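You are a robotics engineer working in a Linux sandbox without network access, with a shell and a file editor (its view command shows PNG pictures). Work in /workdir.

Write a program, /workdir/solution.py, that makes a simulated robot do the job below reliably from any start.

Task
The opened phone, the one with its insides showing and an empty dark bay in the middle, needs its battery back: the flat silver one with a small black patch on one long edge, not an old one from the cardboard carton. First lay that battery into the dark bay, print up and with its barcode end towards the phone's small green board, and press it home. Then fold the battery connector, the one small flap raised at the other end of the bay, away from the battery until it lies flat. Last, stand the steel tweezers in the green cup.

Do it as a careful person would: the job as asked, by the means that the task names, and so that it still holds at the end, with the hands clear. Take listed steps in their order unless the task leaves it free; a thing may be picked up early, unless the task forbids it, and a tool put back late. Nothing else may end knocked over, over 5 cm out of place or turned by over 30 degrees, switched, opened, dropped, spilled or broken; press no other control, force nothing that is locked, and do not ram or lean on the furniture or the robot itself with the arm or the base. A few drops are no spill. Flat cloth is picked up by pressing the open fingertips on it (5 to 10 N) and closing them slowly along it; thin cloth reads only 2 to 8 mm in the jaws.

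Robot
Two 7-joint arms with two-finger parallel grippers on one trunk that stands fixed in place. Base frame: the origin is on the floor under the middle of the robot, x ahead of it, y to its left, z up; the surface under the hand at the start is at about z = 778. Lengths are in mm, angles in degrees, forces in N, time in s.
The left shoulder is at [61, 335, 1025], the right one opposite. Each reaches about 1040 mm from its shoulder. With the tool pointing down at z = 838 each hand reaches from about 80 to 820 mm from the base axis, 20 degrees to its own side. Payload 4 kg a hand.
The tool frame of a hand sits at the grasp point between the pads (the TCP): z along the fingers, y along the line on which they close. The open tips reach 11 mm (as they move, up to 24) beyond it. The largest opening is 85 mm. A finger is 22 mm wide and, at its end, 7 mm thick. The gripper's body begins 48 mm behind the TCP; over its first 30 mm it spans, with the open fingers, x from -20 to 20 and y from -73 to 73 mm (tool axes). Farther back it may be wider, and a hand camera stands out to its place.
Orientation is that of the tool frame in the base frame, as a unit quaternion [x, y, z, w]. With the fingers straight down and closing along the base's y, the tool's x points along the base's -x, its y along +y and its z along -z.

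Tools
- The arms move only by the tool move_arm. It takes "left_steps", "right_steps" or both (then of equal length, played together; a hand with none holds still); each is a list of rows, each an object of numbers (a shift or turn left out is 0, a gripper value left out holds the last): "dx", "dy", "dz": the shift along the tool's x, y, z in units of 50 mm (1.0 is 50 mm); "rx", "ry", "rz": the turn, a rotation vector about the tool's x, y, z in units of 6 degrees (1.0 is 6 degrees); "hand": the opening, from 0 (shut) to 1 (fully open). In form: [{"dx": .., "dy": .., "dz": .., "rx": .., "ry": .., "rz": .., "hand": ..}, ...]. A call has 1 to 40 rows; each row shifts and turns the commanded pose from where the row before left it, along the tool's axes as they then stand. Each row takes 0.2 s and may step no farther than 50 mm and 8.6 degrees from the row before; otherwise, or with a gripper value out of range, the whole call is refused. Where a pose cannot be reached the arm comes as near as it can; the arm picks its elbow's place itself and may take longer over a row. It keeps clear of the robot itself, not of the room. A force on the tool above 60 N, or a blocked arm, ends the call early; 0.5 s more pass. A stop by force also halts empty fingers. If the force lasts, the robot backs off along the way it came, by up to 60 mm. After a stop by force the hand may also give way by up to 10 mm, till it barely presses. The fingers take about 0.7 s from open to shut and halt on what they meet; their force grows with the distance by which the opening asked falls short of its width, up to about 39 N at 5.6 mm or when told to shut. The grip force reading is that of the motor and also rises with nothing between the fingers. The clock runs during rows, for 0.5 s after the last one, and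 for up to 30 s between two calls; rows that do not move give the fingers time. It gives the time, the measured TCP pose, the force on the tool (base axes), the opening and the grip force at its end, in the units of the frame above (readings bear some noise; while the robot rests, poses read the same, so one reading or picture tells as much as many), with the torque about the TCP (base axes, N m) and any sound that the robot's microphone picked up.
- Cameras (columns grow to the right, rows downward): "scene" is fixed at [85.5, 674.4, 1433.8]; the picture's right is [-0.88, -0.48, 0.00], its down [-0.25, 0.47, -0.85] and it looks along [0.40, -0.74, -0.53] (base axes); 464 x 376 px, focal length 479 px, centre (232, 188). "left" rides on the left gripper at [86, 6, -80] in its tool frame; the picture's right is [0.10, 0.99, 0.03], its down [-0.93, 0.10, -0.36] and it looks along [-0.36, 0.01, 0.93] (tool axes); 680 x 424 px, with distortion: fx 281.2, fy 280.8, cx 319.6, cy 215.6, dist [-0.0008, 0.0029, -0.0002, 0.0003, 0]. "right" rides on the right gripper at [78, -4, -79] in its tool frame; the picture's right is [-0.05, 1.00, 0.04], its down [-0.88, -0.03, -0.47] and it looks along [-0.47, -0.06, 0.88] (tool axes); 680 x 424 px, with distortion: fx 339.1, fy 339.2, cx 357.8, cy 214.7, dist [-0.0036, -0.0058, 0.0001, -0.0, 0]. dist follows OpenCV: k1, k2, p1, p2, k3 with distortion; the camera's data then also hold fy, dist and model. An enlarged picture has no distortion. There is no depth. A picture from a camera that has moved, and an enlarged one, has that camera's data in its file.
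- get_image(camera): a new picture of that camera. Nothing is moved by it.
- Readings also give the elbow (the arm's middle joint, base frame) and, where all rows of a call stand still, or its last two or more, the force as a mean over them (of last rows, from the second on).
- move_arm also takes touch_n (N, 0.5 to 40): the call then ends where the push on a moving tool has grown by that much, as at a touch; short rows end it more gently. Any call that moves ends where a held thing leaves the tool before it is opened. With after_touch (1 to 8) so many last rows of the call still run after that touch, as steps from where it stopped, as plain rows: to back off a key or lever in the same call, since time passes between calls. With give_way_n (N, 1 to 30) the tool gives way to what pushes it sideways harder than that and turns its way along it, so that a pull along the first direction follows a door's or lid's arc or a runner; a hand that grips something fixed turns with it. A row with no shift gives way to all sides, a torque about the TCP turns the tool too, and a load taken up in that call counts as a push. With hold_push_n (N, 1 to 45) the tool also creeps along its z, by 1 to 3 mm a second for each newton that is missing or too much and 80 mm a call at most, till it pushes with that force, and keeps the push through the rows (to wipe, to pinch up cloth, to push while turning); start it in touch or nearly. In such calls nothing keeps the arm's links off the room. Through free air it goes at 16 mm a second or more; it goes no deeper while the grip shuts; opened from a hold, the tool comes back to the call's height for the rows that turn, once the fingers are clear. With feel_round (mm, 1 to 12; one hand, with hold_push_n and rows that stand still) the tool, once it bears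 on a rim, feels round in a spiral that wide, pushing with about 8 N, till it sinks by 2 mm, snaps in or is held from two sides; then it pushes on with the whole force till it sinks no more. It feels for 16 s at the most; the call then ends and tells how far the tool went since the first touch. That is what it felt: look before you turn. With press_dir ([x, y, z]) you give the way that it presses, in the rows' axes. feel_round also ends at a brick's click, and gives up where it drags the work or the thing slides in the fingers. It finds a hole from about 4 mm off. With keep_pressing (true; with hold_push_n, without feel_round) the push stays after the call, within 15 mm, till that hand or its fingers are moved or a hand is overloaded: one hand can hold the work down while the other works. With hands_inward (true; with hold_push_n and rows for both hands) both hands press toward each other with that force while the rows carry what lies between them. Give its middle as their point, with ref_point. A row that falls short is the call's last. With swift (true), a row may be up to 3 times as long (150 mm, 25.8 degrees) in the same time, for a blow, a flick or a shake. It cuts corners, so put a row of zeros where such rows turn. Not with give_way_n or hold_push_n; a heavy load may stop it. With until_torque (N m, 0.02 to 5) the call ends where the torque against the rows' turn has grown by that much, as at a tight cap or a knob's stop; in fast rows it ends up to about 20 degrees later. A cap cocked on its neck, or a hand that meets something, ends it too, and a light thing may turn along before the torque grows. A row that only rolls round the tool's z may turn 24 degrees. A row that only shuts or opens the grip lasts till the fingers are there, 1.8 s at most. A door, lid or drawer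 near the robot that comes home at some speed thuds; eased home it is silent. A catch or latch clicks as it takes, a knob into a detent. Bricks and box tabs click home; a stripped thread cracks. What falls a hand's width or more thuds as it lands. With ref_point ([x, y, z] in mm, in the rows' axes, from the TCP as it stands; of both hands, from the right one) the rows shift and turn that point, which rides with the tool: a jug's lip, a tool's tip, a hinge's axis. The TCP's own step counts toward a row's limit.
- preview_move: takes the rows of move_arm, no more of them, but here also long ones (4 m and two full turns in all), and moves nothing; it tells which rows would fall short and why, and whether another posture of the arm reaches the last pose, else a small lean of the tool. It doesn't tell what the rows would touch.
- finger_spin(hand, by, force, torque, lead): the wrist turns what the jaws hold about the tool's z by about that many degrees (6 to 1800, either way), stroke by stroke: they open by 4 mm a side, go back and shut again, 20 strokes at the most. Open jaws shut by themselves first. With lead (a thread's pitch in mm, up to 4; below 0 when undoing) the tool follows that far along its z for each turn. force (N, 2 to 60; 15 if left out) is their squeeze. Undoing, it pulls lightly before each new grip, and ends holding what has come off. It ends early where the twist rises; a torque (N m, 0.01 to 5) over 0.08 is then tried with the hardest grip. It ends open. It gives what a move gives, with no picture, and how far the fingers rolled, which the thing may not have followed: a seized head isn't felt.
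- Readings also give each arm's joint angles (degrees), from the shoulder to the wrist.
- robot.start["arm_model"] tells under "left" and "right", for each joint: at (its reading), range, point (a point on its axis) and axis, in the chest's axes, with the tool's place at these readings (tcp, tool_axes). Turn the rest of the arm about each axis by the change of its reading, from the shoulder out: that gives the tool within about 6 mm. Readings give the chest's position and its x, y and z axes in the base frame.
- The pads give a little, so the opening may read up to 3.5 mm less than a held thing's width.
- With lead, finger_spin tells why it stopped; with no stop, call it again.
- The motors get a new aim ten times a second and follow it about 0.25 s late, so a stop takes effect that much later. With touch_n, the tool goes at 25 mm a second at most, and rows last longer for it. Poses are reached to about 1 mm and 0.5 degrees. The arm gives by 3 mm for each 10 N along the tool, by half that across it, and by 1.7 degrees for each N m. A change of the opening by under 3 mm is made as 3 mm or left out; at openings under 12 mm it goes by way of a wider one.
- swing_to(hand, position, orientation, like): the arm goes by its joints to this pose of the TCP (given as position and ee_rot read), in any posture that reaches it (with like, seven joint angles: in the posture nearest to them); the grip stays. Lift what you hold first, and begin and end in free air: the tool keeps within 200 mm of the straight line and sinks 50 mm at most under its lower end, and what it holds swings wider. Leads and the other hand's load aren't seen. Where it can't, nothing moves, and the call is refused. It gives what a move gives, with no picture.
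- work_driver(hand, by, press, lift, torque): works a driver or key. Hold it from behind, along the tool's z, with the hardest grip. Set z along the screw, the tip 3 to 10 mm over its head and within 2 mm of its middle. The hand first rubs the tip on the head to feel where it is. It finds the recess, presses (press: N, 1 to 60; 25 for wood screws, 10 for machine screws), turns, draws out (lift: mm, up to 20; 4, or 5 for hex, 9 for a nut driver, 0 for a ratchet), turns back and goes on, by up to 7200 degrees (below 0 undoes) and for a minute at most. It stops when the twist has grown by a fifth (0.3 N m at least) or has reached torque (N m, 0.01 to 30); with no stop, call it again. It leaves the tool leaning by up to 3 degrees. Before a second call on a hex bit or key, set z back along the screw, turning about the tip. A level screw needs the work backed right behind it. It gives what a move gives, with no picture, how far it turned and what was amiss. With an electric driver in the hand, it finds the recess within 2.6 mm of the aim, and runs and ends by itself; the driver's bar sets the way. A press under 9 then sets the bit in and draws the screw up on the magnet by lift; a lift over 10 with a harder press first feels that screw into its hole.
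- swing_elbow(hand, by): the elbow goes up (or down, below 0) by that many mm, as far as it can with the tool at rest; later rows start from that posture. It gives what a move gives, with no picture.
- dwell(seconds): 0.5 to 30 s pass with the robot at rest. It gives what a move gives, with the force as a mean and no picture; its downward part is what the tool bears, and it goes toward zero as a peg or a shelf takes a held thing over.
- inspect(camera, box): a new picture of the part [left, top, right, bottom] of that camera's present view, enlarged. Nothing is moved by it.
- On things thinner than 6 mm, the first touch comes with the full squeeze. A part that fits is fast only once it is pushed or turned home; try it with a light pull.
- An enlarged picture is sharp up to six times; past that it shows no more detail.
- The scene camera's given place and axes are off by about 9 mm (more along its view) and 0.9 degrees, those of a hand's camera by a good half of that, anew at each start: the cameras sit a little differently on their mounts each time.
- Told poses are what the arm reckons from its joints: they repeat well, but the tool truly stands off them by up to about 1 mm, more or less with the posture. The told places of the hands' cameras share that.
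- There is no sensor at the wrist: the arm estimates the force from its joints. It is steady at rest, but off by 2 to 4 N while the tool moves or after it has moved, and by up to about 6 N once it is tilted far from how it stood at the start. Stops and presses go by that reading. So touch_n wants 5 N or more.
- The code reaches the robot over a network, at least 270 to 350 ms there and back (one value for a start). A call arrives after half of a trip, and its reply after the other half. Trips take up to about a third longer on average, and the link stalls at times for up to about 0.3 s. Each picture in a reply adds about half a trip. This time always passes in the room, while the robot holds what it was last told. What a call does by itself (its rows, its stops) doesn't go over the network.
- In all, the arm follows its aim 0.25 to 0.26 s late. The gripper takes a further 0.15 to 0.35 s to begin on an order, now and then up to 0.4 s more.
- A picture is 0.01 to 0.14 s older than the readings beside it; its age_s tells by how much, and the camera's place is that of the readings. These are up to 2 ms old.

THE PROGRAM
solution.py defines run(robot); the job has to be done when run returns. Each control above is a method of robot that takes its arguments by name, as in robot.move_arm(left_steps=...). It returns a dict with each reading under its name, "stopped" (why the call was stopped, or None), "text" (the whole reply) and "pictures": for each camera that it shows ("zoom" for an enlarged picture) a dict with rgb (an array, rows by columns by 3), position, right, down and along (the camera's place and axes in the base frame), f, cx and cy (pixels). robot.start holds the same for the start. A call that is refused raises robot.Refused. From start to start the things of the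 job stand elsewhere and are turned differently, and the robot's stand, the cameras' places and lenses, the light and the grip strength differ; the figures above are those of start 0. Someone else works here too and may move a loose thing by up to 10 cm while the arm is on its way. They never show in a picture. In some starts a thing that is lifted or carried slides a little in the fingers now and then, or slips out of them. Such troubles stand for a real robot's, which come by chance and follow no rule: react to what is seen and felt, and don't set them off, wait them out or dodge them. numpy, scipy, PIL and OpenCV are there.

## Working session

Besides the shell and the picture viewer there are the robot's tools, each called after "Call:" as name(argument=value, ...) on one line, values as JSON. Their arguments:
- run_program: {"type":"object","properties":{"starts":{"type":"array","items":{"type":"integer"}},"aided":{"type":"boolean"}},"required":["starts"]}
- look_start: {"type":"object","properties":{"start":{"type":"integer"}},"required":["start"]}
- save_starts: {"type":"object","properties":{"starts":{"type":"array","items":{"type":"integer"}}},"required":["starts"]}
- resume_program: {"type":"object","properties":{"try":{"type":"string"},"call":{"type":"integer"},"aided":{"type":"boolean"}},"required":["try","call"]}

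Start 0 reads:
time: 0.0
left_position: [368.9, 274.1, 1162.0]
left_ee_rot: [0.0, 1.0, 0.0, 0.0]
left_contact_force: [0.0, 0.0, 0.0]
left_moment: [0.0, 0.0, 0.0]
left_finger_gap: 85.1
left_finger_force: 0.1
left_joint angles: [11.4, 0.1, 1.4, 85.2, 0.0, 94.7, 170.0]
left_elbow: [62.1, 334.9, 1445.8]
right_position: [443.8, -119.1, 1079.2]
right_ee_rot: [0.0, 1.0, 0.0, 0.002]
right_contact_force: [0.0, 0.0, 0.0]
right_moment: [0.0, 0.0, 0.0]
right_finger_gap: 85.1
right_finger_force: 0.1
right_joint angles: [9.5, 19.6, -28.1, 78.9, 9.3, 83.5, 142.8]
right_elbow: [197.9, -312.9, 1422.1]
chest position: [-0.1, -0.2, 1024.8]
chest axes: [[1.0, 0.0, 0.0], [0.0, 1.0, 0.0], [0.0, 0.0, 1.0]]
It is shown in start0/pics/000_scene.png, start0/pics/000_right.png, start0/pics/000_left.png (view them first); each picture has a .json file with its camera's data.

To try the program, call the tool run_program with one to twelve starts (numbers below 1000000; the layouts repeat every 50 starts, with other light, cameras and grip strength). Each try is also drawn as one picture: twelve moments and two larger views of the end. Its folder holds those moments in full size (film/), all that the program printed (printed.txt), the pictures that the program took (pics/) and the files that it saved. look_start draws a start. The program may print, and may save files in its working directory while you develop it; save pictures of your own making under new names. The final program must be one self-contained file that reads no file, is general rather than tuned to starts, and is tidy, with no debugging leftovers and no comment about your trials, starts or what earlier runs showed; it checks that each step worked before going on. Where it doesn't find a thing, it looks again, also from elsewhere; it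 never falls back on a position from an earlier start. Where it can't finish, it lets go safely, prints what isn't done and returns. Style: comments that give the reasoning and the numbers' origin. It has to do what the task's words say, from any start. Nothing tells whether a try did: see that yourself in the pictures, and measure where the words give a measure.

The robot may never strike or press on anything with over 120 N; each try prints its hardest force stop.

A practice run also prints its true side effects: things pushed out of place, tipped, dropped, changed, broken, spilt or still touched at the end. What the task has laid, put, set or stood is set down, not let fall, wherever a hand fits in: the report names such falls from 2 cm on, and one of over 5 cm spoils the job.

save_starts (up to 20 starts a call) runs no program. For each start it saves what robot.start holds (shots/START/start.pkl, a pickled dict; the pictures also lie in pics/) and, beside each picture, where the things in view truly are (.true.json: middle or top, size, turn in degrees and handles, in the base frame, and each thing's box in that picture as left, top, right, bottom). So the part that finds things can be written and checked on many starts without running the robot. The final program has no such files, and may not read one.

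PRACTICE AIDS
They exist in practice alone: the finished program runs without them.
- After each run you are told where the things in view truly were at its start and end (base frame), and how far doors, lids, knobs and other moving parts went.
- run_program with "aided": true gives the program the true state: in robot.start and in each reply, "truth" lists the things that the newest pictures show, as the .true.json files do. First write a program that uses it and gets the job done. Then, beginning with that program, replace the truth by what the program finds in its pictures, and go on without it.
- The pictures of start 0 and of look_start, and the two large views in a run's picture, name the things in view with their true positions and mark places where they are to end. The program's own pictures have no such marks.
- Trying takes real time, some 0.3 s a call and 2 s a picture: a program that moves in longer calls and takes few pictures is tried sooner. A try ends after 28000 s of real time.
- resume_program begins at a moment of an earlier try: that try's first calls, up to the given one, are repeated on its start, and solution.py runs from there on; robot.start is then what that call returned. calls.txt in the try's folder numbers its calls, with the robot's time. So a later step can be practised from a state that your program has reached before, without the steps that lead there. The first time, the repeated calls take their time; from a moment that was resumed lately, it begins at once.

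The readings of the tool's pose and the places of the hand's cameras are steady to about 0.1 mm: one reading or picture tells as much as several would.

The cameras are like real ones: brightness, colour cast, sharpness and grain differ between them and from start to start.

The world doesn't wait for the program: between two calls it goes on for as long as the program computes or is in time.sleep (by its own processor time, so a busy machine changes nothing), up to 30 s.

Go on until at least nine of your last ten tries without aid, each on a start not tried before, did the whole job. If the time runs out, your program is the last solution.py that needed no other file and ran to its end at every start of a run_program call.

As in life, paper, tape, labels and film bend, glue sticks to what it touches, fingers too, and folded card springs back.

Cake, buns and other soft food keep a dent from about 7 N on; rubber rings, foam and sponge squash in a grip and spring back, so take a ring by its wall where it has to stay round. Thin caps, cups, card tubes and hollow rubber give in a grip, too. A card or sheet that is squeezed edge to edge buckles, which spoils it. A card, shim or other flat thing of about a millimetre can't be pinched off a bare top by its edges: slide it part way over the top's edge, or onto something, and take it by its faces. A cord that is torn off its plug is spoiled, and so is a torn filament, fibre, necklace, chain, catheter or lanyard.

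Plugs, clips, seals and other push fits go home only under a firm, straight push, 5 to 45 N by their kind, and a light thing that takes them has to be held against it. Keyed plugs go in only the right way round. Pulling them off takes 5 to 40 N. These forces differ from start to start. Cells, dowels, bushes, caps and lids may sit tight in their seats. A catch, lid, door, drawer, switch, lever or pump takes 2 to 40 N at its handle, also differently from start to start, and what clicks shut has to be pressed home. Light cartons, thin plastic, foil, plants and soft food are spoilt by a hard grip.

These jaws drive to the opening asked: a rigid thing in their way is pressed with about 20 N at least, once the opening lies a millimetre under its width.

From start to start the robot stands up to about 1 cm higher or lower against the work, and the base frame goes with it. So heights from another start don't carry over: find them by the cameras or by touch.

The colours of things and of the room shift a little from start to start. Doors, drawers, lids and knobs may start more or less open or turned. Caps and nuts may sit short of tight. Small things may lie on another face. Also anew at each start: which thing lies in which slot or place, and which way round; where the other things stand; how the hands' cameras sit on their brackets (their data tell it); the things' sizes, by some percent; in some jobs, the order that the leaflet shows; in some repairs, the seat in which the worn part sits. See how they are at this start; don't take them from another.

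```bash
cd /workdir; ls -laR . | head -50; cat start0/pics/*.json; nproc; python3 -c "import cv2, numpy, scipy; print(cv2.__version__, numpy.__version__, scipy.__version__)"
```

```text
.:
total 16
drwxr-xr-x  4 agent agent 4096 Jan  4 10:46 .
drwxr-xr-x 22 root  root  4096 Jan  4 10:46 ..
drwxr-xr-x  2 agent agent 4096 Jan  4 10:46 pics
drwxr-xr-x  3 agent agent 4096 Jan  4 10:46 start0

./pics:
total 8
drwxr-xr-x 2 agent agent 4096 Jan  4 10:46 .
drwxr-xr-x 4 agent agent 4096 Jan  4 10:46 ..

./start0:
total 12
drwxr-xr-x 3 agent agent 4096 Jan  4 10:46 .
drwxr-xr-x 4 agent agent 4096 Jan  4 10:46 ..
drwxr-xr-x 2 agent agent 4096 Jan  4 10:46 pics

./start0/pics:
total 1244
drwxr-xr-x 2 agent agent   4096 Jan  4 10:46 .
drwxr-xr-x 3 agent agent   4096 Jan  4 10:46 ..
-rw-r--r-- 1 agent agent    274 Jan  1  1970 000_left.json
-rw-r--r-- 1 agent agent 466836 Jan  1  1970 000_left.png
-rw-r--r-- 1 agent agent    276 Jan  1  1970 000_right.json
-rw-r--r-- 1 agent agent 480268 Jan  1  1970 000_right.png
-rw-r--r-- 1 agent agent    196 Jan  1  1970 000_scene.json
-rw-r--r-- 1 agent agent 301624 Jan  1  1970 000_scene.png
{"position": [284.1, 279.1, 1241.6], "right": [-0.0953, 0.995, -0.0294], "down": [0.927, 0.0995, 0.3617], "along": [0.3628, 0.0073, -0.9318], "f": 281.2, "cx": 319.6, "cy": 215.6, "fy": 280.8, "dist": [-0.0008, 0.0029, -0.0002, 0.0003, 0], "model": "radial", "age_s": 0.032}{"position": [367.4, -123.0, 1158.4], "right": [0.0504, 0.9981, -0.0352], "down": [0.8799, -0.0277, 0.4744], "along": [0.4726, -0.0549, -0.8795], "f": 339.1, "cx": 357.8, "cy": 214.7, "fy": 339.2, "dist": [-0.0036, -0.0058, 0.0001, -0.0, 0], "model": "radial", "age_s": 0.051}{"position": [85.5, 674.4, 1433.8], "right": [-0.8789, -0.4771, 0.0], "down": [-0.2547, 0.4692, -0.8456], "along":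 [0.4034, -0.7432, -0.5338], "f": 478.8, "cx": 232.0, "cy": 188.0, "age_s": 0.025}2
4.12.0 2.3.5 1.16.1
```

View /workdir/start0/pics/000_scene.png

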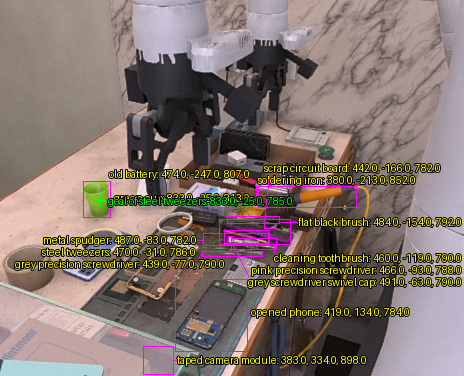

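View /workdir/start0/pics/000_right.png

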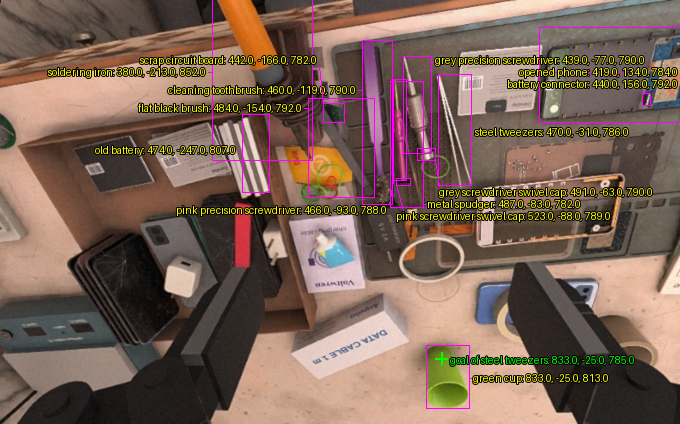

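View /workdir/start0/pics/000_left.png

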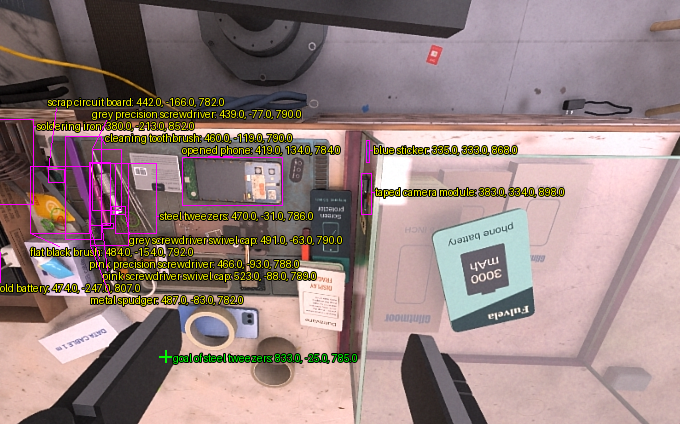

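Call:
save_starts(starts=[0,1,2,3,4,5,6,7,8,9,10,11,12,13,14,15,16,17,18,19])

```text
shots/0: start.pkl, pics/000_scene.true.json, pics/000_right.true.json, pics/000_left.true.json
shots/1: start.pkl, pics/000_scene.true.json, pics/000_right.true.json, pics/000_left.true.json
shots/2: start.pkl, pics/000_scene.true.json, pics/000_right.true.json, pics/000_left.true.json
shots/3: start.pkl, pics/000_scene.true.json, pics/000_right.true.json, pics/000_left.true.json
shots/4: start.pkl, pics/000_scene.true.json, pics/000_right.true.json, pics/000_left.true.json
shots/5: start.pkl, pics/000_scene.true.json, pics/000_right.true.json, pics/000_left.true.json
shots/6: start.pkl, pics/000_scene.true.json, pics/000_right.true.json, pics/000_left.true.json
shots/7: start.pkl, pics/000_scene.true.json, pics/000_right.true.json, pics/000_left.true.json
shots/8: start.pkl, pics/000_scene.true.json, pics/000_right.true.json, pics/000_left.true.json
shots/9: start.pkl, pics/000_scene.true.json, pics/000_right.true.json, pics/000_left.true.json
shots/10: start.pkl, pics/000_scene.true.json, pics/000_right.true.json, pics/000_left.true.json
shots/11: start.pkl, pics/000_scene.true.json, pics/000_right.true.json, pics/000_left.true.json
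shots/12: start.pkl, pics/000_scene.true.json, pics/000_right.true.json, pics/000_left.true.json
shots/13: start.pkl, pics/000_scene.true.json, pics/000_right.true.json, pics/000_left.true.json
shots/14: start.pkl, pics/000_scene.true.json, pics/000_right.true.json, pics/000_left.true.json
shots/15: start.pkl, pics/000_scene.true.json, pics/000_right.true.json, pics/000_left.true.json
shots/16: start.pkl, pics/000_scene.true.json, pics/000_right.true.json, pics/000_left.true.json
shots/17: start.pkl, pics/000_scene.true.json, pics/000_right.true.json, pics/000_left.true.json
shots/18: start.pkl, pics/000_scene.true.json, pics/000_right.true.json, pics/000_left.true.json
shots/19: start.pkl, pics/000_scene.true.json, pics/000_right.true.json, pics/000_left.true.json
```

```bash
cd /workdir; ls -R shots/0; cat shots/0/pics/000_right.true.json; echo; cat shots/0/pics/000_left.true.json; python3 -c "
import pickle
d=pickle.load(open('shots/0/start.pkl','rb'))
for k,v in d.items():
    if k=='pictures':
        for c,p in v.items(): print(c,{a:(b if a!='rgb' else b.shape) for a,b in p.items()})
    else: print(k,repr(v))
"
```

```text
shots/0:
pics
start.pkl

shots/0/pics:
000_left.json
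000_left.png
000_left.true.json
000_right.json
000_right.png
000_right.true.json
000_scene.json
000_scene.png
000_scene.true.json
{"time_s": 0.0, "things": [{"name": "opened phone", "centre": [419.0, 134.0, 784.0], "size": [161.0, 72.0, 6.0], "yaw": -87.0, "tilt": 0, "foot_top_z": [781.0, 787.0], "box": [539, 27, 718, 122]}, {"name": "battery connector", "centre": [440.0, 156.0, 792.0], "handles": [[440.0, 155.0, 794.0]], "moves": "turns", "axis": [1.0, 0.06, 0.0], "pivot": [440.0, 156.0, 786.0], "now": 96.0, "shut_open": [0.0, 100.0], "box": [642, 93, 650, 105]}, {"name": "steel tweezers", "centre": [470.0, -31.0, 786.0], "size": [131.0, 7.0, 10.0], "yaw": 18.0, "tilt": 2, "foot_top_z": [779.0, 792.0], "box": [438, 74, 471, 185]}, {"name": "green cup", "centre": [833.0, -25.0, 813.0], "size": [60.0, 58.0, 70.0], "yaw": -143.0, "tilt": 0, "foot_top_z": [778.0, 849.0], "box": [426, 345, 469, 408]}, {"name": "soldering iron", "centre": [380.0, -213.0, 852.0], "size": [233.0, 24.0, 24.0], "yaw": -168.0, "tilt": 25, "foot_top_z": [795.0, 909.0], "box": [212, -12, 312, 160]}, {"name": "taped camera module", "centre": [383.0, 334.0, 898.0], "size": [44.0, 46.0, 7.0], "yaw": 5.0, "tilt": 90, "foot_top_z": [875.0, 921.0]}, {"name": "cleaning toothbrush", "centre": [460.0, -119.0, 790.0], "size": [172.0, 16.0, 13.0], "yaw": 4.0, "tilt": 0, "foot_top_z": [784.0, 797.0], "box": [362, 40, 392, 204]}, {"name": "flat black brush", "centre": [484.0, -154.0, 792.0], "size": [127.0, 12.0, 4.0], "yaw": 26.0, "tilt": 16, "foot_top_z": [781.0, 802.0], "box": [308, 98, 374, 197]}, {"name": "grey precision screwdriver", "centre": [439.0, -77.0, 790.0], "size": [100.0, 16.0, 16.0], "yaw": -165.0, "tilt": 1, "foot_top_z": [781.0, 798.0], "box": [403, 56, 431, 153]}, {"name": "pink precision screwdriver",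 "centre": [466.0, -93.0, 788.0], "size": [110.0, 10.0, 10.0], "yaw": -175.0, "tilt": 0, "foot_top_z": [783.0, 794.0], "box": [393, 79, 406, 180]}, {"name": "grey screwdriver swivel cap", "centre": [491.0, -63.0, 790.0], "moves": "turns", "axis": [-0.97, -0.25, -0.01], "pivot": [494.0, -62.0, 790.0], "now": 0.0, "shut_open": [0.0, 360.0], "box": [417, 148, 435, 160]}, {"name": "scrap circuit board", "centre": [442.0, -166.0, 782.0], "size": [25.0, 21.0, 1.0], "yaw": -85.0, "tilt": 15, "foot_top_z": [778.0, 786.0], "box": [323, 103, 344, 122]}, {"name": "blue sticker", "centre": [335.0, 333.0, 868.0], "size": [28.0, 28.0, 0.0], "yaw": 5.0, "tilt": 90, "foot_top_z": [854.0, 882.0]}, {"name": "pink screwdriver swivel cap", "centre": [523.0, -88.0, 789.0], "moves": "turns", "axis": [-1.0, -0.09, -0.01], "pivot": [525.0, -88.0, 789.0], "now": 0.1, "shut_open": [0.0, 360.0], "box": [396, 178, 410, 185]}, {"name": "old battery", "centre": [474.0, -247.0, 807.0], "size": [78.0, 50.0, 6.0], "yaw": 5.0, "tilt": 104, "foot_top_z": [782.0, 832.0], "box": [242, 114, 269, 192]}, {"name": "metal spudger", "centre": [487.0, -83.0, 782.0], "size": [153.0, 6.0, 2.0], "yaw": -166.0, "tilt": 0, "foot_top_z": [781.0, 783.0], "box": [390, 81, 423, 207]}]}
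{"time_s": 0.0, "things": [{"name": "opened phone", "centre": [419.0, 134.0, 784.0], "size": [161.0, 72.0, 6.0], "yaw": -87.0, "tilt": 0, "foot_top_z": [781.0, 787.0], "box": [182, 157, 282, 205]}, {"name": "battery connector", "centre": [440.0, 156.0, 792.0], "handles": [[440.0, 155.0, 794.0]], "moves": "turns", "axis": [1.0, 0.06, 0.0], "pivot": [440.0, 156.0, 786.0], "now": 96.0, "shut_open": [0.0, 100.0]}, {"name": "steel tweezers", "centre": [470.0, -31.0, 786.0], "size": [131.0, 7.0, 10.0], "yaw": 18.0, "tilt": 2, "foot_top_z": [779.0, 792.0], "box": [115, 163, 156, 233]}, {"name": "green cup", "centre": [833.0, -25.0, 813.0], "size": [60.0, 58.0, 70.0], "yaw": -143.0, "tilt": 0, "foot_top_z": [778.0, 849.0]}, {"name": "soldering iron", "centre": [380.0, -213.0, 852.0], "size": [233.0, 24.0, 24.0], "yaw": -168.0, "tilt": 25, "foot_top_z": [795.0, 909.0], "box": [-44, 119, 33, 204]}, {"name": "taped camera module", "centre": [383.0, 334.0, 898.0], "size": [44.0, 46.0, 7.0], "yaw": 5.0, "tilt": 90, "foot_top_z": [875.0, 921.0], "box": [361, 173, 371, 214]}, {"name": "cleaning toothbrush", "centre": [460.0, -119.0, 790.0], "size": [172.0, 16.0, 13.0], "yaw": 4.0, "tilt": 0, "foot_top_z": [784.0, 797.0], "box": [65, 136, 101, 239]}, {"name": "flat black brush", "centre": [484.0, -154.0, 792.0], "size": [127.0, 12.0, 4.0], "yaw": 26.0, "tilt": 16, "foot_top_z": [781.0, 802.0], "box": [30, 166, 89, 233]}, {"name": "grey precision screwdriver", "centre": [439.0, -77.0, 790.0], "size": [100.0, 16.0, 16.0], "yaw": -165.0, "tilt": 1, "foot_top_z": [781.0, 798.0], "box": [92, 149, 121, 210]}, {"name": "pink precision screwdriver", "centre": [466.0, -93.0, 788.0], "size": [110.0, 10.0, 10.0], "yaw": -175.0, "tilt": 0, "foot_top_z": [783.0, 794.0], "box": [89, 162, 110, 225]},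 {"name": "grey screwdriver swivel cap", "centre": [491.0, -63.0, 790.0], "moves": "turns", "axis": [-0.97, -0.25, -0.01], "pivot": [494.0, -62.0, 790.0], "now": 0.0, "shut_open": [0.0, 360.0], "box": [111, 206, 125, 214]}, {"name": "scrap circuit board", "centre": [442.0, -166.0, 782.0], "size": [25.0, 21.0, 1.0], "yaw": -85.0, "tilt": 15, "foot_top_z": [778.0, 786.0], "box": [48, 169, 64, 182]}, {"name": "blue sticker", "centre": [335.0, 333.0, 868.0], "size": [28.0, 28.0, 0.0], "yaw": 5.0, "tilt": 90, "foot_top_z": [854.0, 882.0], "box": [366, 140, 369, 162]}, {"name": "pink screwdriver swivel cap", "centre": [523.0, -88.0, 789.0], "moves": "turns", "axis": [-1.0, -0.09, -0.01], "pivot": [525.0, -88.0, 789.0], "now": 0.1, "shut_open": [0.0, 360.0], "box": [102, 223, 113, 228]}, {"name": "old battery", "centre": [474.0, -247.0, 807.0], "size": [78.0, 50.0, 6.0], "yaw": 5.0, "tilt": 104, "foot_top_z": [782.0, 832.0], "box": [-32, 170, -1, 221]}, {"name": "metal spudger", "centre": [487.0, -83.0, 782.0], "size": [153.0, 6.0, 2.0], "yaw": -166.0, "tilt": 0, "foot_top_z": [781.0, 783.0], "box": [90, 163, 128, 245]}]}stopped None
text 'time: 0.0\nleft_position: [368.9, 274.1, 1162.0]\nleft_ee_rot: [0.0, 1.0, 0.0, 0.0]\nleft_contact_force: [0.0, 0.0, 0.0]\nleft_moment: [0.0, 0.0, 0.0]\nleft_finger_gap: 85.1\nleft_finger_force: 0.1\nleft_joint angles: [11.4, 0.1, 1.4, 85.2, 0.0, 94.7, 170.0]\nleft_elbow: [62.1, 334.9, 1445.8]\nright_position: [443.8, -119.1, 1079.2]\nright_ee_rot: [0.0, 1.0, 0.0, 0.002]\nright_contact_force: [0.0, 0.0, 0.0]\nright_moment: [0.0, 0.0, 0.0]\nright_finger_gap: 85.1\nright_finger_force: 0.1\nright_joint angles: [9.5, 19.6, -28.1, 78.9, 9.3, 83.5, 142.8]\nright_elbow: [197.9, -312.9, 1422.1]\nchest position: [-0.1, -0.2, 1024.8]\nchest axes: [[1.0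, 0.0, 0.0], [0.0, 1.0, 0.0], [0.0, 0.0, 1.0]]'
time 0.0
left_position [368.9, 274.1, 1162.0]
left_ee_rot [0.0, 1.0, 0.0, 0.0]
left_contact_force [0.0, 0.0, 0.0]
left_moment [0.0, 0.0, 0.0]
left_finger_gap 85.1
left_finger_force 0.1
left_joint angles [11.4, 0.1, 1.4, 85.2, 0.0, 94.7, 170.0]
left_elbow [62.1, 334.9, 1445.8]
right_position [443.8, -119.1, 1079.2]
right_ee_rot [0.0, 1.0, 0.0, 0.002]
right_contact_force [0.0, 0.0, 0.0]
right_moment [0.0, 0.0, 0.0]
right_finger_gap 85.1
right_finger_force 0.1
right_joint angles [9.5, 19.6, -28.1, 78.9, 9.3, 83.5, 142.8]
right_elbow [197.9, -312.9, 1422.1]
chest position [-0.1, -0.2, 1024.8]
chest axes [[1.0, 0.0, 0.0], [0.0, 1.0, 0.0], [0.0, 0.0, 1.0]]
scene {'position': array([  85.5,  674.4, 1433.8]), 'right': array([-0.8789, -0.4771,  0.    ]), 'down': array([-0.2547,  0.4692, -0.8456]), 'along': array([ 0.4034, -0.7432, -0.5338]), 'f': 478.8, 'cx': 232.0, 'cy': 188.0, 'age_s': 0.025, 'rgb': (376, 464, 3)}
right {'position': array([ 367.4, -123. , 1158.4]), 'right': array([ 0.0504,  0.9981, -0.0352]), 'down': array([ 0.8799, -0.0277,  0.4744]), 'along': array([ 0.4726, -0.0549, -0.8795]), 'f': 339.1, 'cx': 357.8, 'cy': 214.7, 'fy': 339.2, 'dist': array([-0.0036, -0.0058,  0.0001, -0.    ,  0.    ]), 'model': 'radial', 'age_s': 0.051, 'rgb': (424, 680, 3)}
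left {'position': array([ 284.1,  279.1, 1241.6]), 'right': array([-0.0953,  0.995 , -0.0294]), 'down': array([0.927 , 0.0995, 0.3617]), 'along': array([ 0.3628,  0.0073, -0.9318]), 'f': 281.2, 'cx': 319.6, 'cy': 215.6, 'fy': 280.8, 'dist': array([-0.0008,  0.0029, -0.0002,  0.0003,  0.    ]), 'model': 'radial', 'age_s': 0.032, 'rgb': (424, 680, 3)}
arm_model {'left': {'at': [11.42, 0.06, 1.44, 85.21, -0.02, 94.74, 170.0], 'range': [[-175.0, 175.0], [-126.0, 126.0], [-175.0, 175.0], [2.0, 145.0], [-175.0, 175.0], [-117.0, 117.0], [-175.0, 175.0]], 'point': [[60.0, 330.0, -128.4], [61.1, 335.3, 0.0], [62.6, 341.5, 210.4], [61.7, 335.1, 420.8], [265.1, 292.8, 437.9], [369.1, 274.4, 446.7], [369.0, 274.1, 279.2]], 'axis': [[0.0, 0.0, -1.0], [0.1981, 0.9802, 0.0], [0.0011, -0.0002, 1.0], [0.1734, 0.9849, 0.0], [0.9815, -0.1728, 0.0825], [0.1734, 0.9848, -0.0003], [-0.0002, -0.0003, -1.0]], 'slides': [False, False, False, False, False, False, False], 'tcp': [369.0, 274.1, 137.2], 'tool_axes': [[-1.0, -0.0001, 0.0002], [-0.0001, 1.0, -0.0003], [-0.0002, -0.0003, -1.0]]}, 'right': {'at': [9.46, 19.61, -28.1, 78.93, 9.26, 83.52, 142.76], 'range': [[-175.0, 175.0], [-126.0, 126.0], [-175.0, 175.0], [2.0, 145.0], [-175.0, 175.0], [-117.0, 117.0], [-175.0, 175.0]], 'point': [[60.0, -330.0, -128.4], [60.9, -335.3, 0.0], [131.6, -330.0, 198.2], [197.5, -313.3, 397.4], [358.9, -183.0, 375.5], [442.7, -119.3, 363.9], [443.2, -119.1, 196.4]], 'axis': [[0.0, 0.0, 1.0], [-0.1644, 0.9864, 0.0], [-0.3311, -0.0552, -0.942], [-0.5826, 0.7972, 0.1581], [-0.792, -0.6006, 0.1097], [-0.6044, 0.7967, -0.002], [-0.0037, -0.0003, 1.0]], 'slides': [False, False, False, False, False, False, False], 'tcp': [443.7, -119.0, 54.4], 'tool_axes': [[-1.0, 0.0009, -0.0037], [0.0009, 1.0, 0.0003], [0.0037, 0.0003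, -1.0]]}}
```

```bash
cd /workdir; cat > /tmp/summ.py <<'E'
import pickle,json,sys,os
for s in sorted(map(int,os.listdir('shots'))):
    d=pickle.load(open(f'shots/{s}/start.pkl','rb'))
    th={}
    for c in ('scene','left','right'):
        for t in json.load(open(f'shots/{s}/pics/000_{c}.true.json'))['things']: th[t['name']]=t
    print('==',s,d['left_position'],d['right_position'],d['left_ee_rot'],d['right_ee_rot'], [ (d['pictures'][c]['f'],d['pictures'][c]['rgb'].shape[:2]) for c in d['pictures']])
    for n,t in th.items():
        if any(k in n for k in ('phone','batter','tweez','cup')):
            print('   ',n,{k:v for k,v in t.items() if k not in('name','box','moves','shut_open')})
E
python3 /tmp/summ.py
```

```text
== 0 [368.9, 274.1, 1162.0] [443.8, -119.1, 1079.2] [0.0, 1.0, 0.0, 0.0] [0.0, 1.0, 0.0, 0.002] [(478.8, (376, 464)), (339.1, (424, 680)), (281.2, (424, 680))]
    opened phone {'centre': [419.0, 134.0, 784.0], 'size': [161.0, 72.0, 6.0], 'yaw': -87.0, 'tilt': 0, 'foot_top_z': [781.0, 787.0]}
    battery connector {'centre': [440.0, 156.0, 792.0], 'handles': [[440.0, 155.0, 794.0]], 'axis': [1.0, 0.06, 0.0], 'pivot': [440.0, 156.0, 786.0], 'now': 96.0}
    steel tweezers {'centre': [470.0, -31.0, 786.0], 'size': [131.0, 7.0, 10.0], 'yaw': 18.0, 'tilt': 2, 'foot_top_z': [779.0, 792.0]}
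    green cup {'centre': [833.0, -25.0, 813.0], 'size': [60.0, 58.0, 70.0], 'yaw': -143.0, 'tilt': 0, 'foot_top_z': [778.0, 849.0]}
    old battery {'centre': [474.0, -247.0, 807.0], 'size': [78.0, 50.0, 6.0], 'yaw': 5.0, 'tilt': 104, 'foot_top_z': [782.0, 832.0]}
== 1 [417.4, 192.2, 1098.2] [436.7, -144.8, 1077.5] [0.0, 1.0, -0.001, 0.0] [0.0, 1.0, 0.0, 0.001] [(417.6, (376, 464)), (310.1, (424, 680)), (285.8, (424, 680))]
    opened phone {'centre': [482.0, 111.0, 782.0], 'size': [161.0, 72.0, 6.0], 'yaw': -94.0, 'tilt': 0, 'foot_top_z': [779.0, 785.0]}
    battery connector {'centre': [506.0, 129.0, 790.0], 'handles': [[506.0, 129.0, 792.0]], 'axis': [1.0, -0.07, 0.0], 'pivot': [506.0, 130.0, 784.0], 'now': 99.7}
    steel tweezers {'centre': [512.0, -61.0, 783.0], 'size': [131.0, 7.0, 10.0], 'yaw': 13.0, 'tilt': 2, 'foot_top_z': [777.0, 790.0]}
    green cup {'centre': [935.0, -36.0, 811.0], 'size': [60.0, 58.0, 70.0], 'yaw': -77.0, 'tilt': 0, 'foot_top_z': [776.0, 846.0]}
    old battery {'centre': [488.0, -274.0, 805.0], 'size': [78.0, 50.0, 6.0], 'yaw': -2.0, 'tilt': 104, 'foot_top_z': [780.0, 830.0]}
== 2 [357.3, 119.3, 1165.8] [435.3, -148.3, 1141.7] [0.0, 1.0, 0.001, -0.001] [-0.002, 1.0, 0.0, 0.0] [(463.6, (376, 464)), (279.4, (424, 680)), (305.9, (424, 680))]
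    opened phone {'centre': [481.0, 73.0, 793.0], 'size': [161.0, 72.0, 6.0], 'yaw': -95.0, 'tilt': 0, 'foot_top_z': [790.0, 795.0]}
    steel tweezers {'centre': [504.0, -92.0, 794.0], 'size': [131.0, 7.0, 10.0], 'yaw': 24.0, 'tilt': 2, 'foot_top_z': [787.0, 801.0]}
    green cup {'centre': [893.0, -180.0, 822.0], 'size': [60.0, 58.0, 70.0], 'yaw': 105.0, 'tilt': 0, 'foot_top_z': [787.0, 857.0]}
    steel tweezers leg {'centre': [506.0, -98.0, 794.0], 'axis': [0.03, 0.01, 1.0], 'pivot': [459.0, -117.0, 796.0], 'now': -0.0}
== 3 [459.0, 292.6, 1091.2] [436.8, -143.0, 1116.1] [-0.002, 1.0, -0.001, 0.0] [0.0, 1.0, 0.0, 0.0] [(455.3, (376, 464)), (307.3, (424, 680)), (316.5, (424, 680))]
    opened phone {'centre': [421.0, 138.0, 788.0], 'size': [161.0, 72.0, 6.0], 'yaw': -88.0, 'tilt': 0, 'foot_top_z': [785.0, 791.0]}
    battery connector {'centre': [443.0, 159.0, 796.0], 'handles': [[443.0, 159.0, 798.0]], 'axis': [1.0, 0.03, 0.0], 'pivot': [443.0, 159.0, 790.0], 'now': 91.0}
    steel tweezers {'centre': [466.0, -28.0, 790.0], 'size': [131.0, 7.0, 10.0], 'yaw': 25.0, 'tilt': 2, 'foot_top_z': [783.0, 796.0]}
    green cup {'centre': [918.0, -107.0, 817.0], 'size': [60.0, 58.0, 70.0], 'yaw': 163.0, 'tilt': 0, 'foot_top_z': [782.0, 852.0]}
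    carded battery {'centre': [484.0, 475.0, 947.0], 'size': [100.0, 150.0, 4.0], 'yaw': -120.0, 'tilt': 0, 'foot_top_z': [945.0, 949.0]}
== 4 [416.4, 195.6, 1132.8] [411.5, -205.2, 1089.8] [0.0, 1.0, 0.0, 0.0] [-0.001, 1.0, 0.001, 0.0] [(444.9, (376, 464)), (310.0, (424, 680)), (284.6, (424, 680))]
    opened phone {'centre': [420.0, 60.0, 779.0], 'size': [161.0, 72.0, 6.0], 'yaw': -93.0, 'tilt': 0, 'foot_top_z': [776.0, 782.0]}
    battery connector {'centre': [444.0, 79.0, 787.0], 'handles': [[444.0, 79.0, 789.0]], 'axis': [1.0, -0.06, 0.0], 'pivot': [443.0, 79.0, 781.0], 'now': 88.1}
    steel tweezers {'centre': [443.0, -110.0, 781.0], 'size': [131.0, 7.0, 10.0], 'yaw': 8.0, 'tilt': 2, 'foot_top_z': [774.0, 787.0]}
    green cup {'centre': [862.0, -46.0, 808.0], 'size': [60.0, 58.0, 70.0], 'yaw': 19.0, 'tilt': 0, 'foot_top_z': [773.0, 843.0]}
    carded battery {'centre': [508.0, 403.0, 938.0], 'size': [100.0, 150.0, 4.0], 'yaw': -141.0, 'tilt': 0, 'foot_top_z': [936.0, 940.0]}
    old battery {'centre': [430.0, -326.0, 802.0], 'size': [78.0, 50.0, 6.0], 'yaw': -1.0, 'tilt': 104, 'foot_top_z': [777.0, 827.0]}
== 5 [441.5, 316.8, 1115.7] [437.9, -139.9, 1134.9] [0.0, 1.0, 0.0, -0.001] [-0.001, 1.0, 0.001, 0.001] [(516.5, (376, 464)), (292.0, (424, 680)), (285.0, (424, 680))]
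    opened phone {'centre': [454.0, 145.0, 777.0], 'size': [161.0, 72.0, 6.0], 'yaw': -90.0, 'tilt': 0, 'foot_top_z': [774.0, 780.0]}
    battery connector {'centre': [476.0, 164.0, 785.0], 'handles': [[476.0, 164.0, 787.0]], 'axis': [1.0, -0.01, 0.0], 'pivot': [476.0, 165.0, 779.0], 'now': 93.5}
    steel tweezers {'centre': [495.0, -27.0, 778.0], 'size': [131.0, 7.0, 10.0], 'yaw': 16.0, 'tilt': 2, 'foot_top_z': [772.0, 785.0]}
    green cup {'centre': [981.0, -18.0, 806.0], 'size': [60.0, 58.0, 70.0], 'yaw': 68.0, 'tilt': 0, 'foot_top_z': [771.0, 841.0]}
    carded battery {'centre': [525.0, 488.0, 936.0], 'size': [100.0, 150.0, 4.0], 'yaw': -119.0, 'tilt': 0, 'foot_top_z': [934.0, 938.0]}
    old battery {'centre': [485.0, -245.0, 800.0], 'size': [78.0, 50.0, 5.0], 'yaw': 2.0, 'tilt': 104, 'foot_top_z': [775.0, 824.0]}
== 6 [444.6, 119.7, 1136.7] [406.7, -214.9, 1115.9] [0.0, 1.0, -0.001, 0.001] [0.0, 1.0, 0.0, 0.0] [(450.2, (376, 464)), (275.8, (424, 680)), (327.1, (424, 680))]
    opened phone {'centre': [451.0, 21.0, 794.0], 'size': [161.0, 72.0, 6.0], 'yaw': -99.0, 'tilt': 0, 'foot_top_z': [791.0, 797.0]}
    battery connector {'centre': [476.0, 37.0, 802.0], 'handles': [[476.0, 37.0, 804.0]], 'axis': [0.99, -0.15, 0.0], 'pivot': [476.0, 37.0, 796.0], 'now': 96.0}
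    steel tweezers {'centre': [467.0, -148.0, 795.0], 'size': [131.0, 7.0, 10.0], 'yaw': 10.0, 'tilt': 2, 'foot_top_z': [789.0, 802.0]}
    green cup {'centre': [786.0, -193.0, 823.0], 'size': [60.0, 58.0, 70.0], 'yaw': -46.0, 'tilt': 0, 'foot_top_z': [788.0, 858.0]}
    carded battery {'centre': [571.0, 351.0, 953.0], 'size': [100.0, 150.0, 4.0], 'yaw': -120.0, 'tilt': 0, 'foot_top_z': [951.0, 955.0]}
== 7 [419.2, 189.6, 1113.8] [420.6, -185.7, 1091.9] [0.0, 1.0, 0.0, 0.0] [0.0, 1.0, 0.0, 0.0] [(480.4, (376, 464)), (339.7, (424, 680)), (331.6, (424, 680))]
    opened phone {'centre': [464.0, 66.0, 795.0], 'size': [161.0, 72.0, 6.0], 'yaw': -89.0, 'tilt': 0, 'foot_top_z': [792.0, 797.0]}
    battery connector {'centre': [486.0, 87.0, 803.0], 'handles': [[486.0, 87.0, 805.0]], 'axis': [1.0, 0.01, 0.0], 'pivot': [486.0, 86.0, 797.0], 'now': 86.7}
    steel tweezers {'centre': [507.0, -98.0, 796.0], 'size': [131.0, 7.0, 10.0], 'yaw': 19.0, 'tilt': 2, 'foot_top_z': [789.0, 803.0]}
    green cup {'centre': [908.0, -140.0, 824.0], 'size': [60.0, 58.0, 70.0], 'yaw': 68.0, 'tilt': 0, 'foot_top_z': [789.0, 859.0]}
    carded battery {'centre': [532.0, 396.0, 953.0], 'size': [100.0, 150.0, 4.0], 'yaw': -81.0, 'tilt': 0, 'foot_top_z': [951.0, 955.0]}
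== 8 [414.5, 199.0, 1109.3] [357.5, -119.2, 1174.6] [0.0, 1.0, -0.001, 0.001] [0.001, 1.0, -0.001, 0.0] [(345.0, (376, 464)), (342.0, (424, 680)), (302.6, (424, 680))]
    opened phone {'centre': [426.0, 99.0, 791.0], 'size': [161.0, 72.0, 6.0], 'yaw': -85.0, 'tilt': 0, 'foot_top_z': [788.0, 794.0]}
    battery connector {'centre': [446.0, 121.0, 800.0], 'handles': [[446.0, 121.0, 801.0]], 'axis': [1.0, 0.08, 0.0], 'pivot': [446.0, 121.0, 794.0], 'now': 92.2}
    steel tweezers {'centre': [485.0, -67.0, 793.0], 'size': [131.0, 7.0, 10.0], 'yaw': 25.0, 'tilt': 2, 'foot_top_z': [786.0, 800.0]}
    green cup {'centre': [954.0, -63.0, 821.0], 'size': [60.0, 58.0, 70.0], 'yaw': 167.0, 'tilt': 0, 'foot_top_z': [785.0, 856.0]}
    carded battery {'centre': [463.0, 429.0, 950.0], 'size': [100.0, 150.0, 4.0], 'yaw': -37.0, 'tilt': 0, 'foot_top_z': [948.0, 952.0]}
    phone volume key {'centre': [385.0, 141.0, 793.0], 'axis': [1.0, 0.08, 0.0], 'now': -0.0}
    phone power key {'centre': [387.0, 114.0, 793.0], 'axis': [1.0, 0.08, 0.0], 'now': -0.0}
== 9 [422.9, 179.7, 1114.7] [425.5, -174.4, 1078.6] [0.0, 1.0, 0.0, 0.0] [0.001, 1.0, 0.0, 0.0] [(428.3, (376, 464)), (309.1, (424, 680)), (298.4, (424, 680))]
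    opened phone {'centre': [479.0, 91.0, 780.0], 'size': [161.0, 72.0, 6.0], 'yaw': -95.0, 'tilt': 0, 'foot_top_z': [777.0, 783.0]}
    battery connector {'centre': [503.0, 109.0, 788.0], 'handles': [[503.0, 109.0, 790.0]], 'axis': [1.0, -0.09, 0.0], 'pivot': [503.0, 109.0, 782.0], 'now': 88.6}
    steel tweezers {'centre': [505.0, -76.0, 782.0], 'size': [131.0, 7.0, 10.0], 'yaw': 13.0, 'tilt': 2, 'foot_top_z': [775.0, 788.0]}
    green cup {'centre': [902.0, -317.0, 809.0], 'size': [60.0, 58.0, 70.0], 'yaw': 169.0, 'tilt': 0, 'foot_top_z': [774.0, 845.0]}
    old battery {'centre': [474.0, -295.0, 803.0], 'size': [78.0, 50.0, 6.0], 'yaw': -3.0, 'tilt': 104, 'foot_top_z': [778.0, 828.0]}
== 10 [426.5, 336.9, 1092.2] [451.6, -86.7, 1077.4] [0.0, 1.0, 0.0, 0.001] [0.001, 1.0, 0.0, -0.001] [(410.7, (376, 464)), (297.4, (424, 680)), (338.5, (424, 680))]
    opened phone {'centre': [407.0, 154.0, 793.0], 'size': [161.0, 72.0, 6.0], 'yaw': -89.0, 'tilt': 0, 'foot_top_z': [790.0, 795.0]}
    battery connector {'centre': [428.0, 174.0, 801.0], 'handles': [[428.0, 174.0, 803.0]], 'axis': [1.0, 0.01, 0.0], 'pivot': [428.0, 175.0, 795.0], 'now': 99.6}
    steel tweezers {'centre': [455.0, -7.0, 794.0], 'size': [131.0, 7.0, 10.0], 'yaw': 21.0, 'tilt': 2, 'foot_top_z': [787.0, 801.0]}
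    green cup {'centre': [838.0, -27.0, 822.0], 'size': [60.0, 58.0, 70.0], 'yaw': -94.0, 'tilt': 0, 'foot_top_z': [787.0, 857.0]}
    carded battery {'centre': [459.0, 485.0, 951.0], 'size': [100.0, 150.0, 4.0], 'yaw': -77.0, 'tilt': 0, 'foot_top_z': [949.0, 953.0]}
== 11 [422.8, 180.4, 1103.1] [425.8, -173.9, 1078.7] [0.0, 1.0, 0.0, 0.0] [-0.001, 1.0, 0.0, 0.0] [(516.5, (376, 464)), (295.0, (424, 680)), (282.9, (424, 680))]
    opened phone {'centre': [401.0, 50.0, 791.0], 'size': [161.0, 72.0, 6.0], 'yaw': -96.0, 'tilt': 0, 'foot_top_z': [788.0, 794.0]}
    battery connector {'centre': [425.0, 67.0, 799.0], 'handles': [[425.0, 67.0, 801.0]], 'axis': [0.99, -0.11, 0.0], 'pivot': [425.0, 68.0, 793.0], 'now': 96.0}
    steel tweezers {'centre': [433.0, -123.0, 792.0], 'size': [131.0, 7.0, 10.0], 'yaw': 8.0, 'tilt': 2, 'foot_top_z': [786.0, 799.0]}
    green cup {'centre': [825.0, -272.0, 820.0], 'size': [60.0, 58.0, 70.0], 'yaw': 83.0, 'tilt': 0, 'foot_top_z': [785.0, 855.0]}
    carded battery {'centre': [493.0, 368.0, 950.0], 'size': [100.0, 150.0, 4.0], 'yaw': -91.0, 'tilt': 0, 'foot_top_z': [948.0, 952.0]}
    steel tweezers leg {'centre': [433.0, -129.0, 792.0], 'axis': [0.03, 0.0, 1.0], 'pivot': [383.0, -134.0, 794.0], 'now': -0.0}
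== 12 [440.6, 317.5, 1115.6] [366.5, -85.1, 1146.0] [0.0, 1.0, 0.0, 0.0] [0.0, 1.0, 0.0, 0.0] [(451.0, (376, 464)), (307.4, (424, 680)), (330.9, (424, 680))]
    opened phone {'centre': [329.0, 110.0, 781.0], 'size': [161.0, 72.0, 6.0], 'yaw': -91.0, 'tilt': 0, 'foot_top_z': [778.0, 784.0]}
    battery connector {'centre': [352.0, 130.0, 790.0], 'handles': [[352.0, 130.0, 791.0]], 'axis': [1.0, -0.02, 0.0], 'pivot': [352.0, 130.0, 784.0], 'now': 88.8}
    steel tweezers {'centre': [372.0, -56.0, 783.0], 'size': [131.0, 7.0, 10.0], 'yaw': 7.0, 'tilt': 2, 'foot_top_z': [776.0, 790.0]}
    green cup {'centre': [870.0, -62.0, 811.0], 'size': [60.0, 58.0, 70.0], 'yaw': -70.0, 'tilt': 0, 'foot_top_z': [775.0, 846.0]}
    carded battery {'centre': [397.0, 434.0, 940.0], 'size': [100.0, 150.0, 4.0], 'yaw': -146.0, 'tilt': 0, 'foot_top_z': [938.0, 942.0]}
== 13 [419.0, 189.1, 1117.4] [438.2, -139.8, 1096.8] [0.001, 1.0, -0.001, 0.001] [0.0, 1.0, 0.0, 0.0] [(420.7, (376, 464)), (271.7, (424, 680)), (343.2, (424, 680))]
    opened phone {'centre': [404.0, 93.0, 788.0], 'size': [161.0, 72.0, 6.0], 'yaw': -96.0, 'tilt': 0, 'foot_top_z': [785.0, 791.0]}
    battery connector {'centre': [428.0, 110.0, 796.0], 'handles': [[428.0, 110.0, 798.0]], 'axis': [0.99, -0.1, 0.0], 'pivot': [428.0, 111.0, 790.0], 'now': 99.4}
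    steel tweezers {'centre': [430.0, -82.0, 790.0], 'size': [131.0, 7.0, 10.0], 'yaw': 9.0, 'tilt': 2, 'foot_top_z': [783.0, 796.0]}
    green cup {'centre': [804.0, -94.0, 817.0], 'size': [60.0, 58.0, 70.0], 'yaw': -161.0, 'tilt': 0, 'foot_top_z': [782.0, 852.0]}
    carded battery {'centre': [497.0, 412.0, 947.0], 'size': [100.0, 150.0, 4.0], 'yaw': -79.0, 'tilt': 0, 'foot_top_z': [945.0, 949.0]}
== 14 [430.2, 162.2, 1095.8] [425.3, -174.0, 1083.2] [0.001, 1.0, 0.0, 0.0] [0.001, 1.0, 0.0, 0.0] [(356.3, (376, 464)), (306.6, (424, 680)), (313.6, (424, 680))]
    opened phone {'centre': [400.0, 81.0, 792.0], 'size': [161.0, 72.0, 6.0], 'yaw': -96.0, 'tilt': 0, 'foot_top_z': [789.0, 795.0]}
    battery connector {'centre': [424.0, 99.0, 800.0], 'handles': [[424.0, 99.0, 802.0]], 'axis': [0.99, -0.1, 0.0], 'pivot': [424.0, 99.0, 794.0], 'now': 93.3}
    steel tweezers {'centre': [427.0, -94.0, 794.0], 'size': [131.0, 7.0, 10.0], 'yaw': 11.0, 'tilt': 2, 'foot_top_z': [787.0, 800.0]}
    green cup {'centre': [841.0, -230.0, 821.0], 'size': [60.0, 58.0, 70.0], 'yaw': 89.0, 'tilt': 0, 'foot_top_z': [786.0, 857.0]}
== 15 [405.8, 216.3, 1089.7] [346.8, -145.8, 1161.7] [0.0, 1.0, 0.0, 0.0] [-0.001, 1.0, 0.0, 0.0] [(405.8, (376, 464)), (323.1, (424, 680)), (296.6, (424, 680))]
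    opened phone {'centre': [461.0, 89.0, 788.0], 'size': [161.0, 72.0, 6.0], 'yaw': -87.0, 'tilt': 0, 'foot_top_z': [785.0, 791.0]}
    steel tweezers {'centre': [509.0, -80.0, 789.0], 'size': [131.0, 7.0, 10.0], 'yaw': 23.0, 'tilt': 2, 'foot_top_z': [783.0, 796.0]}
    green cup {'centre': [803.0, -59.0, 817.0], 'size': [60.0, 58.0, 70.0], 'yaw': -124.0, 'tilt': 0, 'foot_top_z': [782.0, 852.0]}
    carded battery {'centre': [504.0, 416.0, 947.0], 'size': [100.0, 150.0, 4.0], 'yaw': -97.0, 'tilt': 0, 'foot_top_z': [945.0, 949.0]}
    phone volume key {'centre': [421.0, 132.0, 789.0], 'axis': [1.0, 0.05, 0.0], 'now': -0.0}
    phone power key {'centre': [423.0, 105.0, 789.0], 'axis': [1.0, 0.05, 0.0], 'now': -0.0}
== 16 [400.5, 224.7, 1143.1] [359.3, -112.2, 1144.6] [0.001, 1.0, 0.0, -0.001] [0.0, 1.0, 0.0, 0.0] [(423.2, (376, 464)), (300.2, (424, 680)), (305.2, (424, 680))]
    opened phone {'centre': [460.0, 141.0, 786.0], 'size': [161.0, 72.0, 6.0], 'yaw': -91.0, 'tilt': 0, 'foot_top_z': [783.0, 789.0]}
    battery connector {'centre': [483.0, 160.0, 795.0], 'handles': [[483.0, 160.0, 796.0]], 'axis': [1.0, -0.01, 0.0], 'pivot': [483.0, 161.0, 789.0], 'now': 96.0}
    steel tweezers {'centre': [500.0, -23.0, 788.0], 'size': [131.0, 7.0, 10.0], 'yaw': 18.0, 'tilt': 2, 'foot_top_z': [781.0, 794.0]}
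    green cup {'centre': [913.0, -165.0, 815.0], 'size': [60.0, 58.0, 70.0], 'yaw': 20.0, 'tilt': 0, 'foot_top_z': [780.0, 851.0]}
    carded battery {'centre': [525.0, 490.0, 945.0], 'size': [100.0, 150.0, 4.0], 'yaw': -65.0, 'tilt': 0, 'foot_top_z': [943.0, 947.0]}
    phone volume key {'centre': [423.0, 186.0, 788.0], 'axis': [1.0, -0.01, 0.0], 'now': -0.0}
== 17 [410.1, 208.8, 1162.4] [450.4, -90.3, 1121.7] [0.0, 1.0, 0.0, 0.0] [-0.001, 1.0, 0.0, 0.0] [(363.5, (376, 464)), (289.8, (424, 680)), (316.1, (424, 680))]
    opened phone {'centre': [455.0, 118.0, 783.0], 'size': [161.0, 72.0, 6.0], 'yaw': -86.0, 'tilt': 0, 'foot_top_z': [780.0, 786.0]}
    battery connector {'centre': [475.0, 140.0, 791.0], 'handles': [[475.0, 139.0, 793.0]], 'axis': [1.0, 0.08, 0.0], 'pivot': [475.0, 140.0, 785.0], 'now': 96.0}
    steel tweezers {'centre': [500.0, -46.0, 784.0], 'size': [131.0, 7.0, 10.0], 'yaw': 21.0, 'tilt': 2, 'foot_top_z': [778.0, 791.0]}
    green cup {'centre': [922.0, 137.0, 812.0], 'size': [60.0, 58.0, 70.0], 'yaw': 124.0, 'tilt': 0, 'foot_top_z': [777.0, 847.0]}
    steel tweezers leg {'centre': [502.0, -52.0, 784.0], 'axis': [0.03, 0.01, 1.0], 'pivot': [454.0, -68.0, 786.0], 'now': -0.0}
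    carded battery {'centre': [487.0, 461.0, 942.0], 'size': [100.0, 150.0, 4.0], 'yaw': -142.0, 'tilt': 0, 'foot_top_z': [940.0, 944.0]}
== 18 [343.4, 154.3, 1168.9] [408.0, -211.9, 1120.0] [0.0, 1.0, 0.0, 0.0] [0.0, 1.0, 0.0, 0.0] [(360.6, (376, 464)), (310.4, (424, 680)), (281.2, (424, 680))]
    opened phone {'centre': [468.0, 22.0, 794.0], 'size': [161.0, 72.0, 6.0], 'yaw': -95.0, 'tilt': 0, 'foot_top_z': [791.0, 796.0]}
    battery connector {'centre': [491.0, 39.0, 802.0], 'handles': [[491.0, 39.0, 804.0]], 'axis': [1.0, -0.08, 0.0], 'pivot': [491.0, 40.0, 796.0], 'now': 98.7}
    steel tweezers {'centre': [488.0, -152.0, 795.0], 'size': [131.0, 7.0, 10.0], 'yaw': 15.0, 'tilt': 2, 'foot_top_z': [788.0, 802.0]}
    green cup {'centre': [873.0, -177.0, 823.0], 'size': [60.0, 58.0, 70.0], 'yaw': 87.0, 'tilt': 0, 'foot_top_z': [788.0, 858.0]}
    steel tweezers leg {'centre': [489.0, -159.0, 795.0], 'axis': [0.03, 0.01, 1.0], 'pivot': [439.0, -170.0, 797.0], 'now': -0.0}
== 19 [411.1, 205.0, 1127.1] [445.3, -114.8, 1109.1] [0.001, 1.0, -0.001, 0.001] [0.001, 1.0, 0.0, 0.0] [(388.3, (376, 464)), (286.7, (424, 680)), (307.2, (424, 680))]
    opened phone {'centre': [440.0, 117.0, 783.0], 'size': [161.0, 72.0, 6.0], 'yaw': -93.0, 'tilt': 0, 'foot_top_z': [780.0, 786.0]}
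    battery connector {'centre': [463.0, 136.0, 791.0], 'handles': [[463.0, 136.0, 793.0]], 'axis': [1.0, -0.04, 0.0], 'pivot': [463.0, 136.0, 785.0], 'now': 90.4}
    steel tweezers {'centre': [471.0, -55.0, 784.0], 'size': [131.0, 7.0, 10.0], 'yaw': 13.0, 'tilt': 2, 'foot_top_z': [778.0, 791.0]}
    green cup {'centre': [842.0, 30.0, 812.0], 'size': [60.0, 58.0, 70.0], 'yaw': -36.0, 'tilt': 0, 'foot_top_z': [777.0, 847.0]}
    steel tweezers leg {'centre': [471.0, -61.0, 784.0], 'axis': [0.03, 0.01, 1.0], 'pivot': [421.0, -70.0, 786.0], 'now': -0.0}
    carded battery {'centre': [520.0, 456.0, 942.0], 'size': [100.0, 150.0, 4.0], 'yaw': -113.0, 'tilt': 0, 'foot_top_z': [940.0, 944.0]}
```

```bash
cd /workdir; mkdir -p v; python3 -c "
import cv2,numpy as np
for c in ('right','left','scene'):
  for k in range(2):
    ims=[cv2.resize(cv2.imread(f'shots/{s}/pics/000_{c}.png'),(680,424)) for s in range(k*9,k*9+9)]
    cv2.imwrite(f'v/m_{c}{k}.png',np.vstack([np.hstack(ims[i*3:i*3+3]) for i in range(3)]))
"
```

```text
(no output)
```

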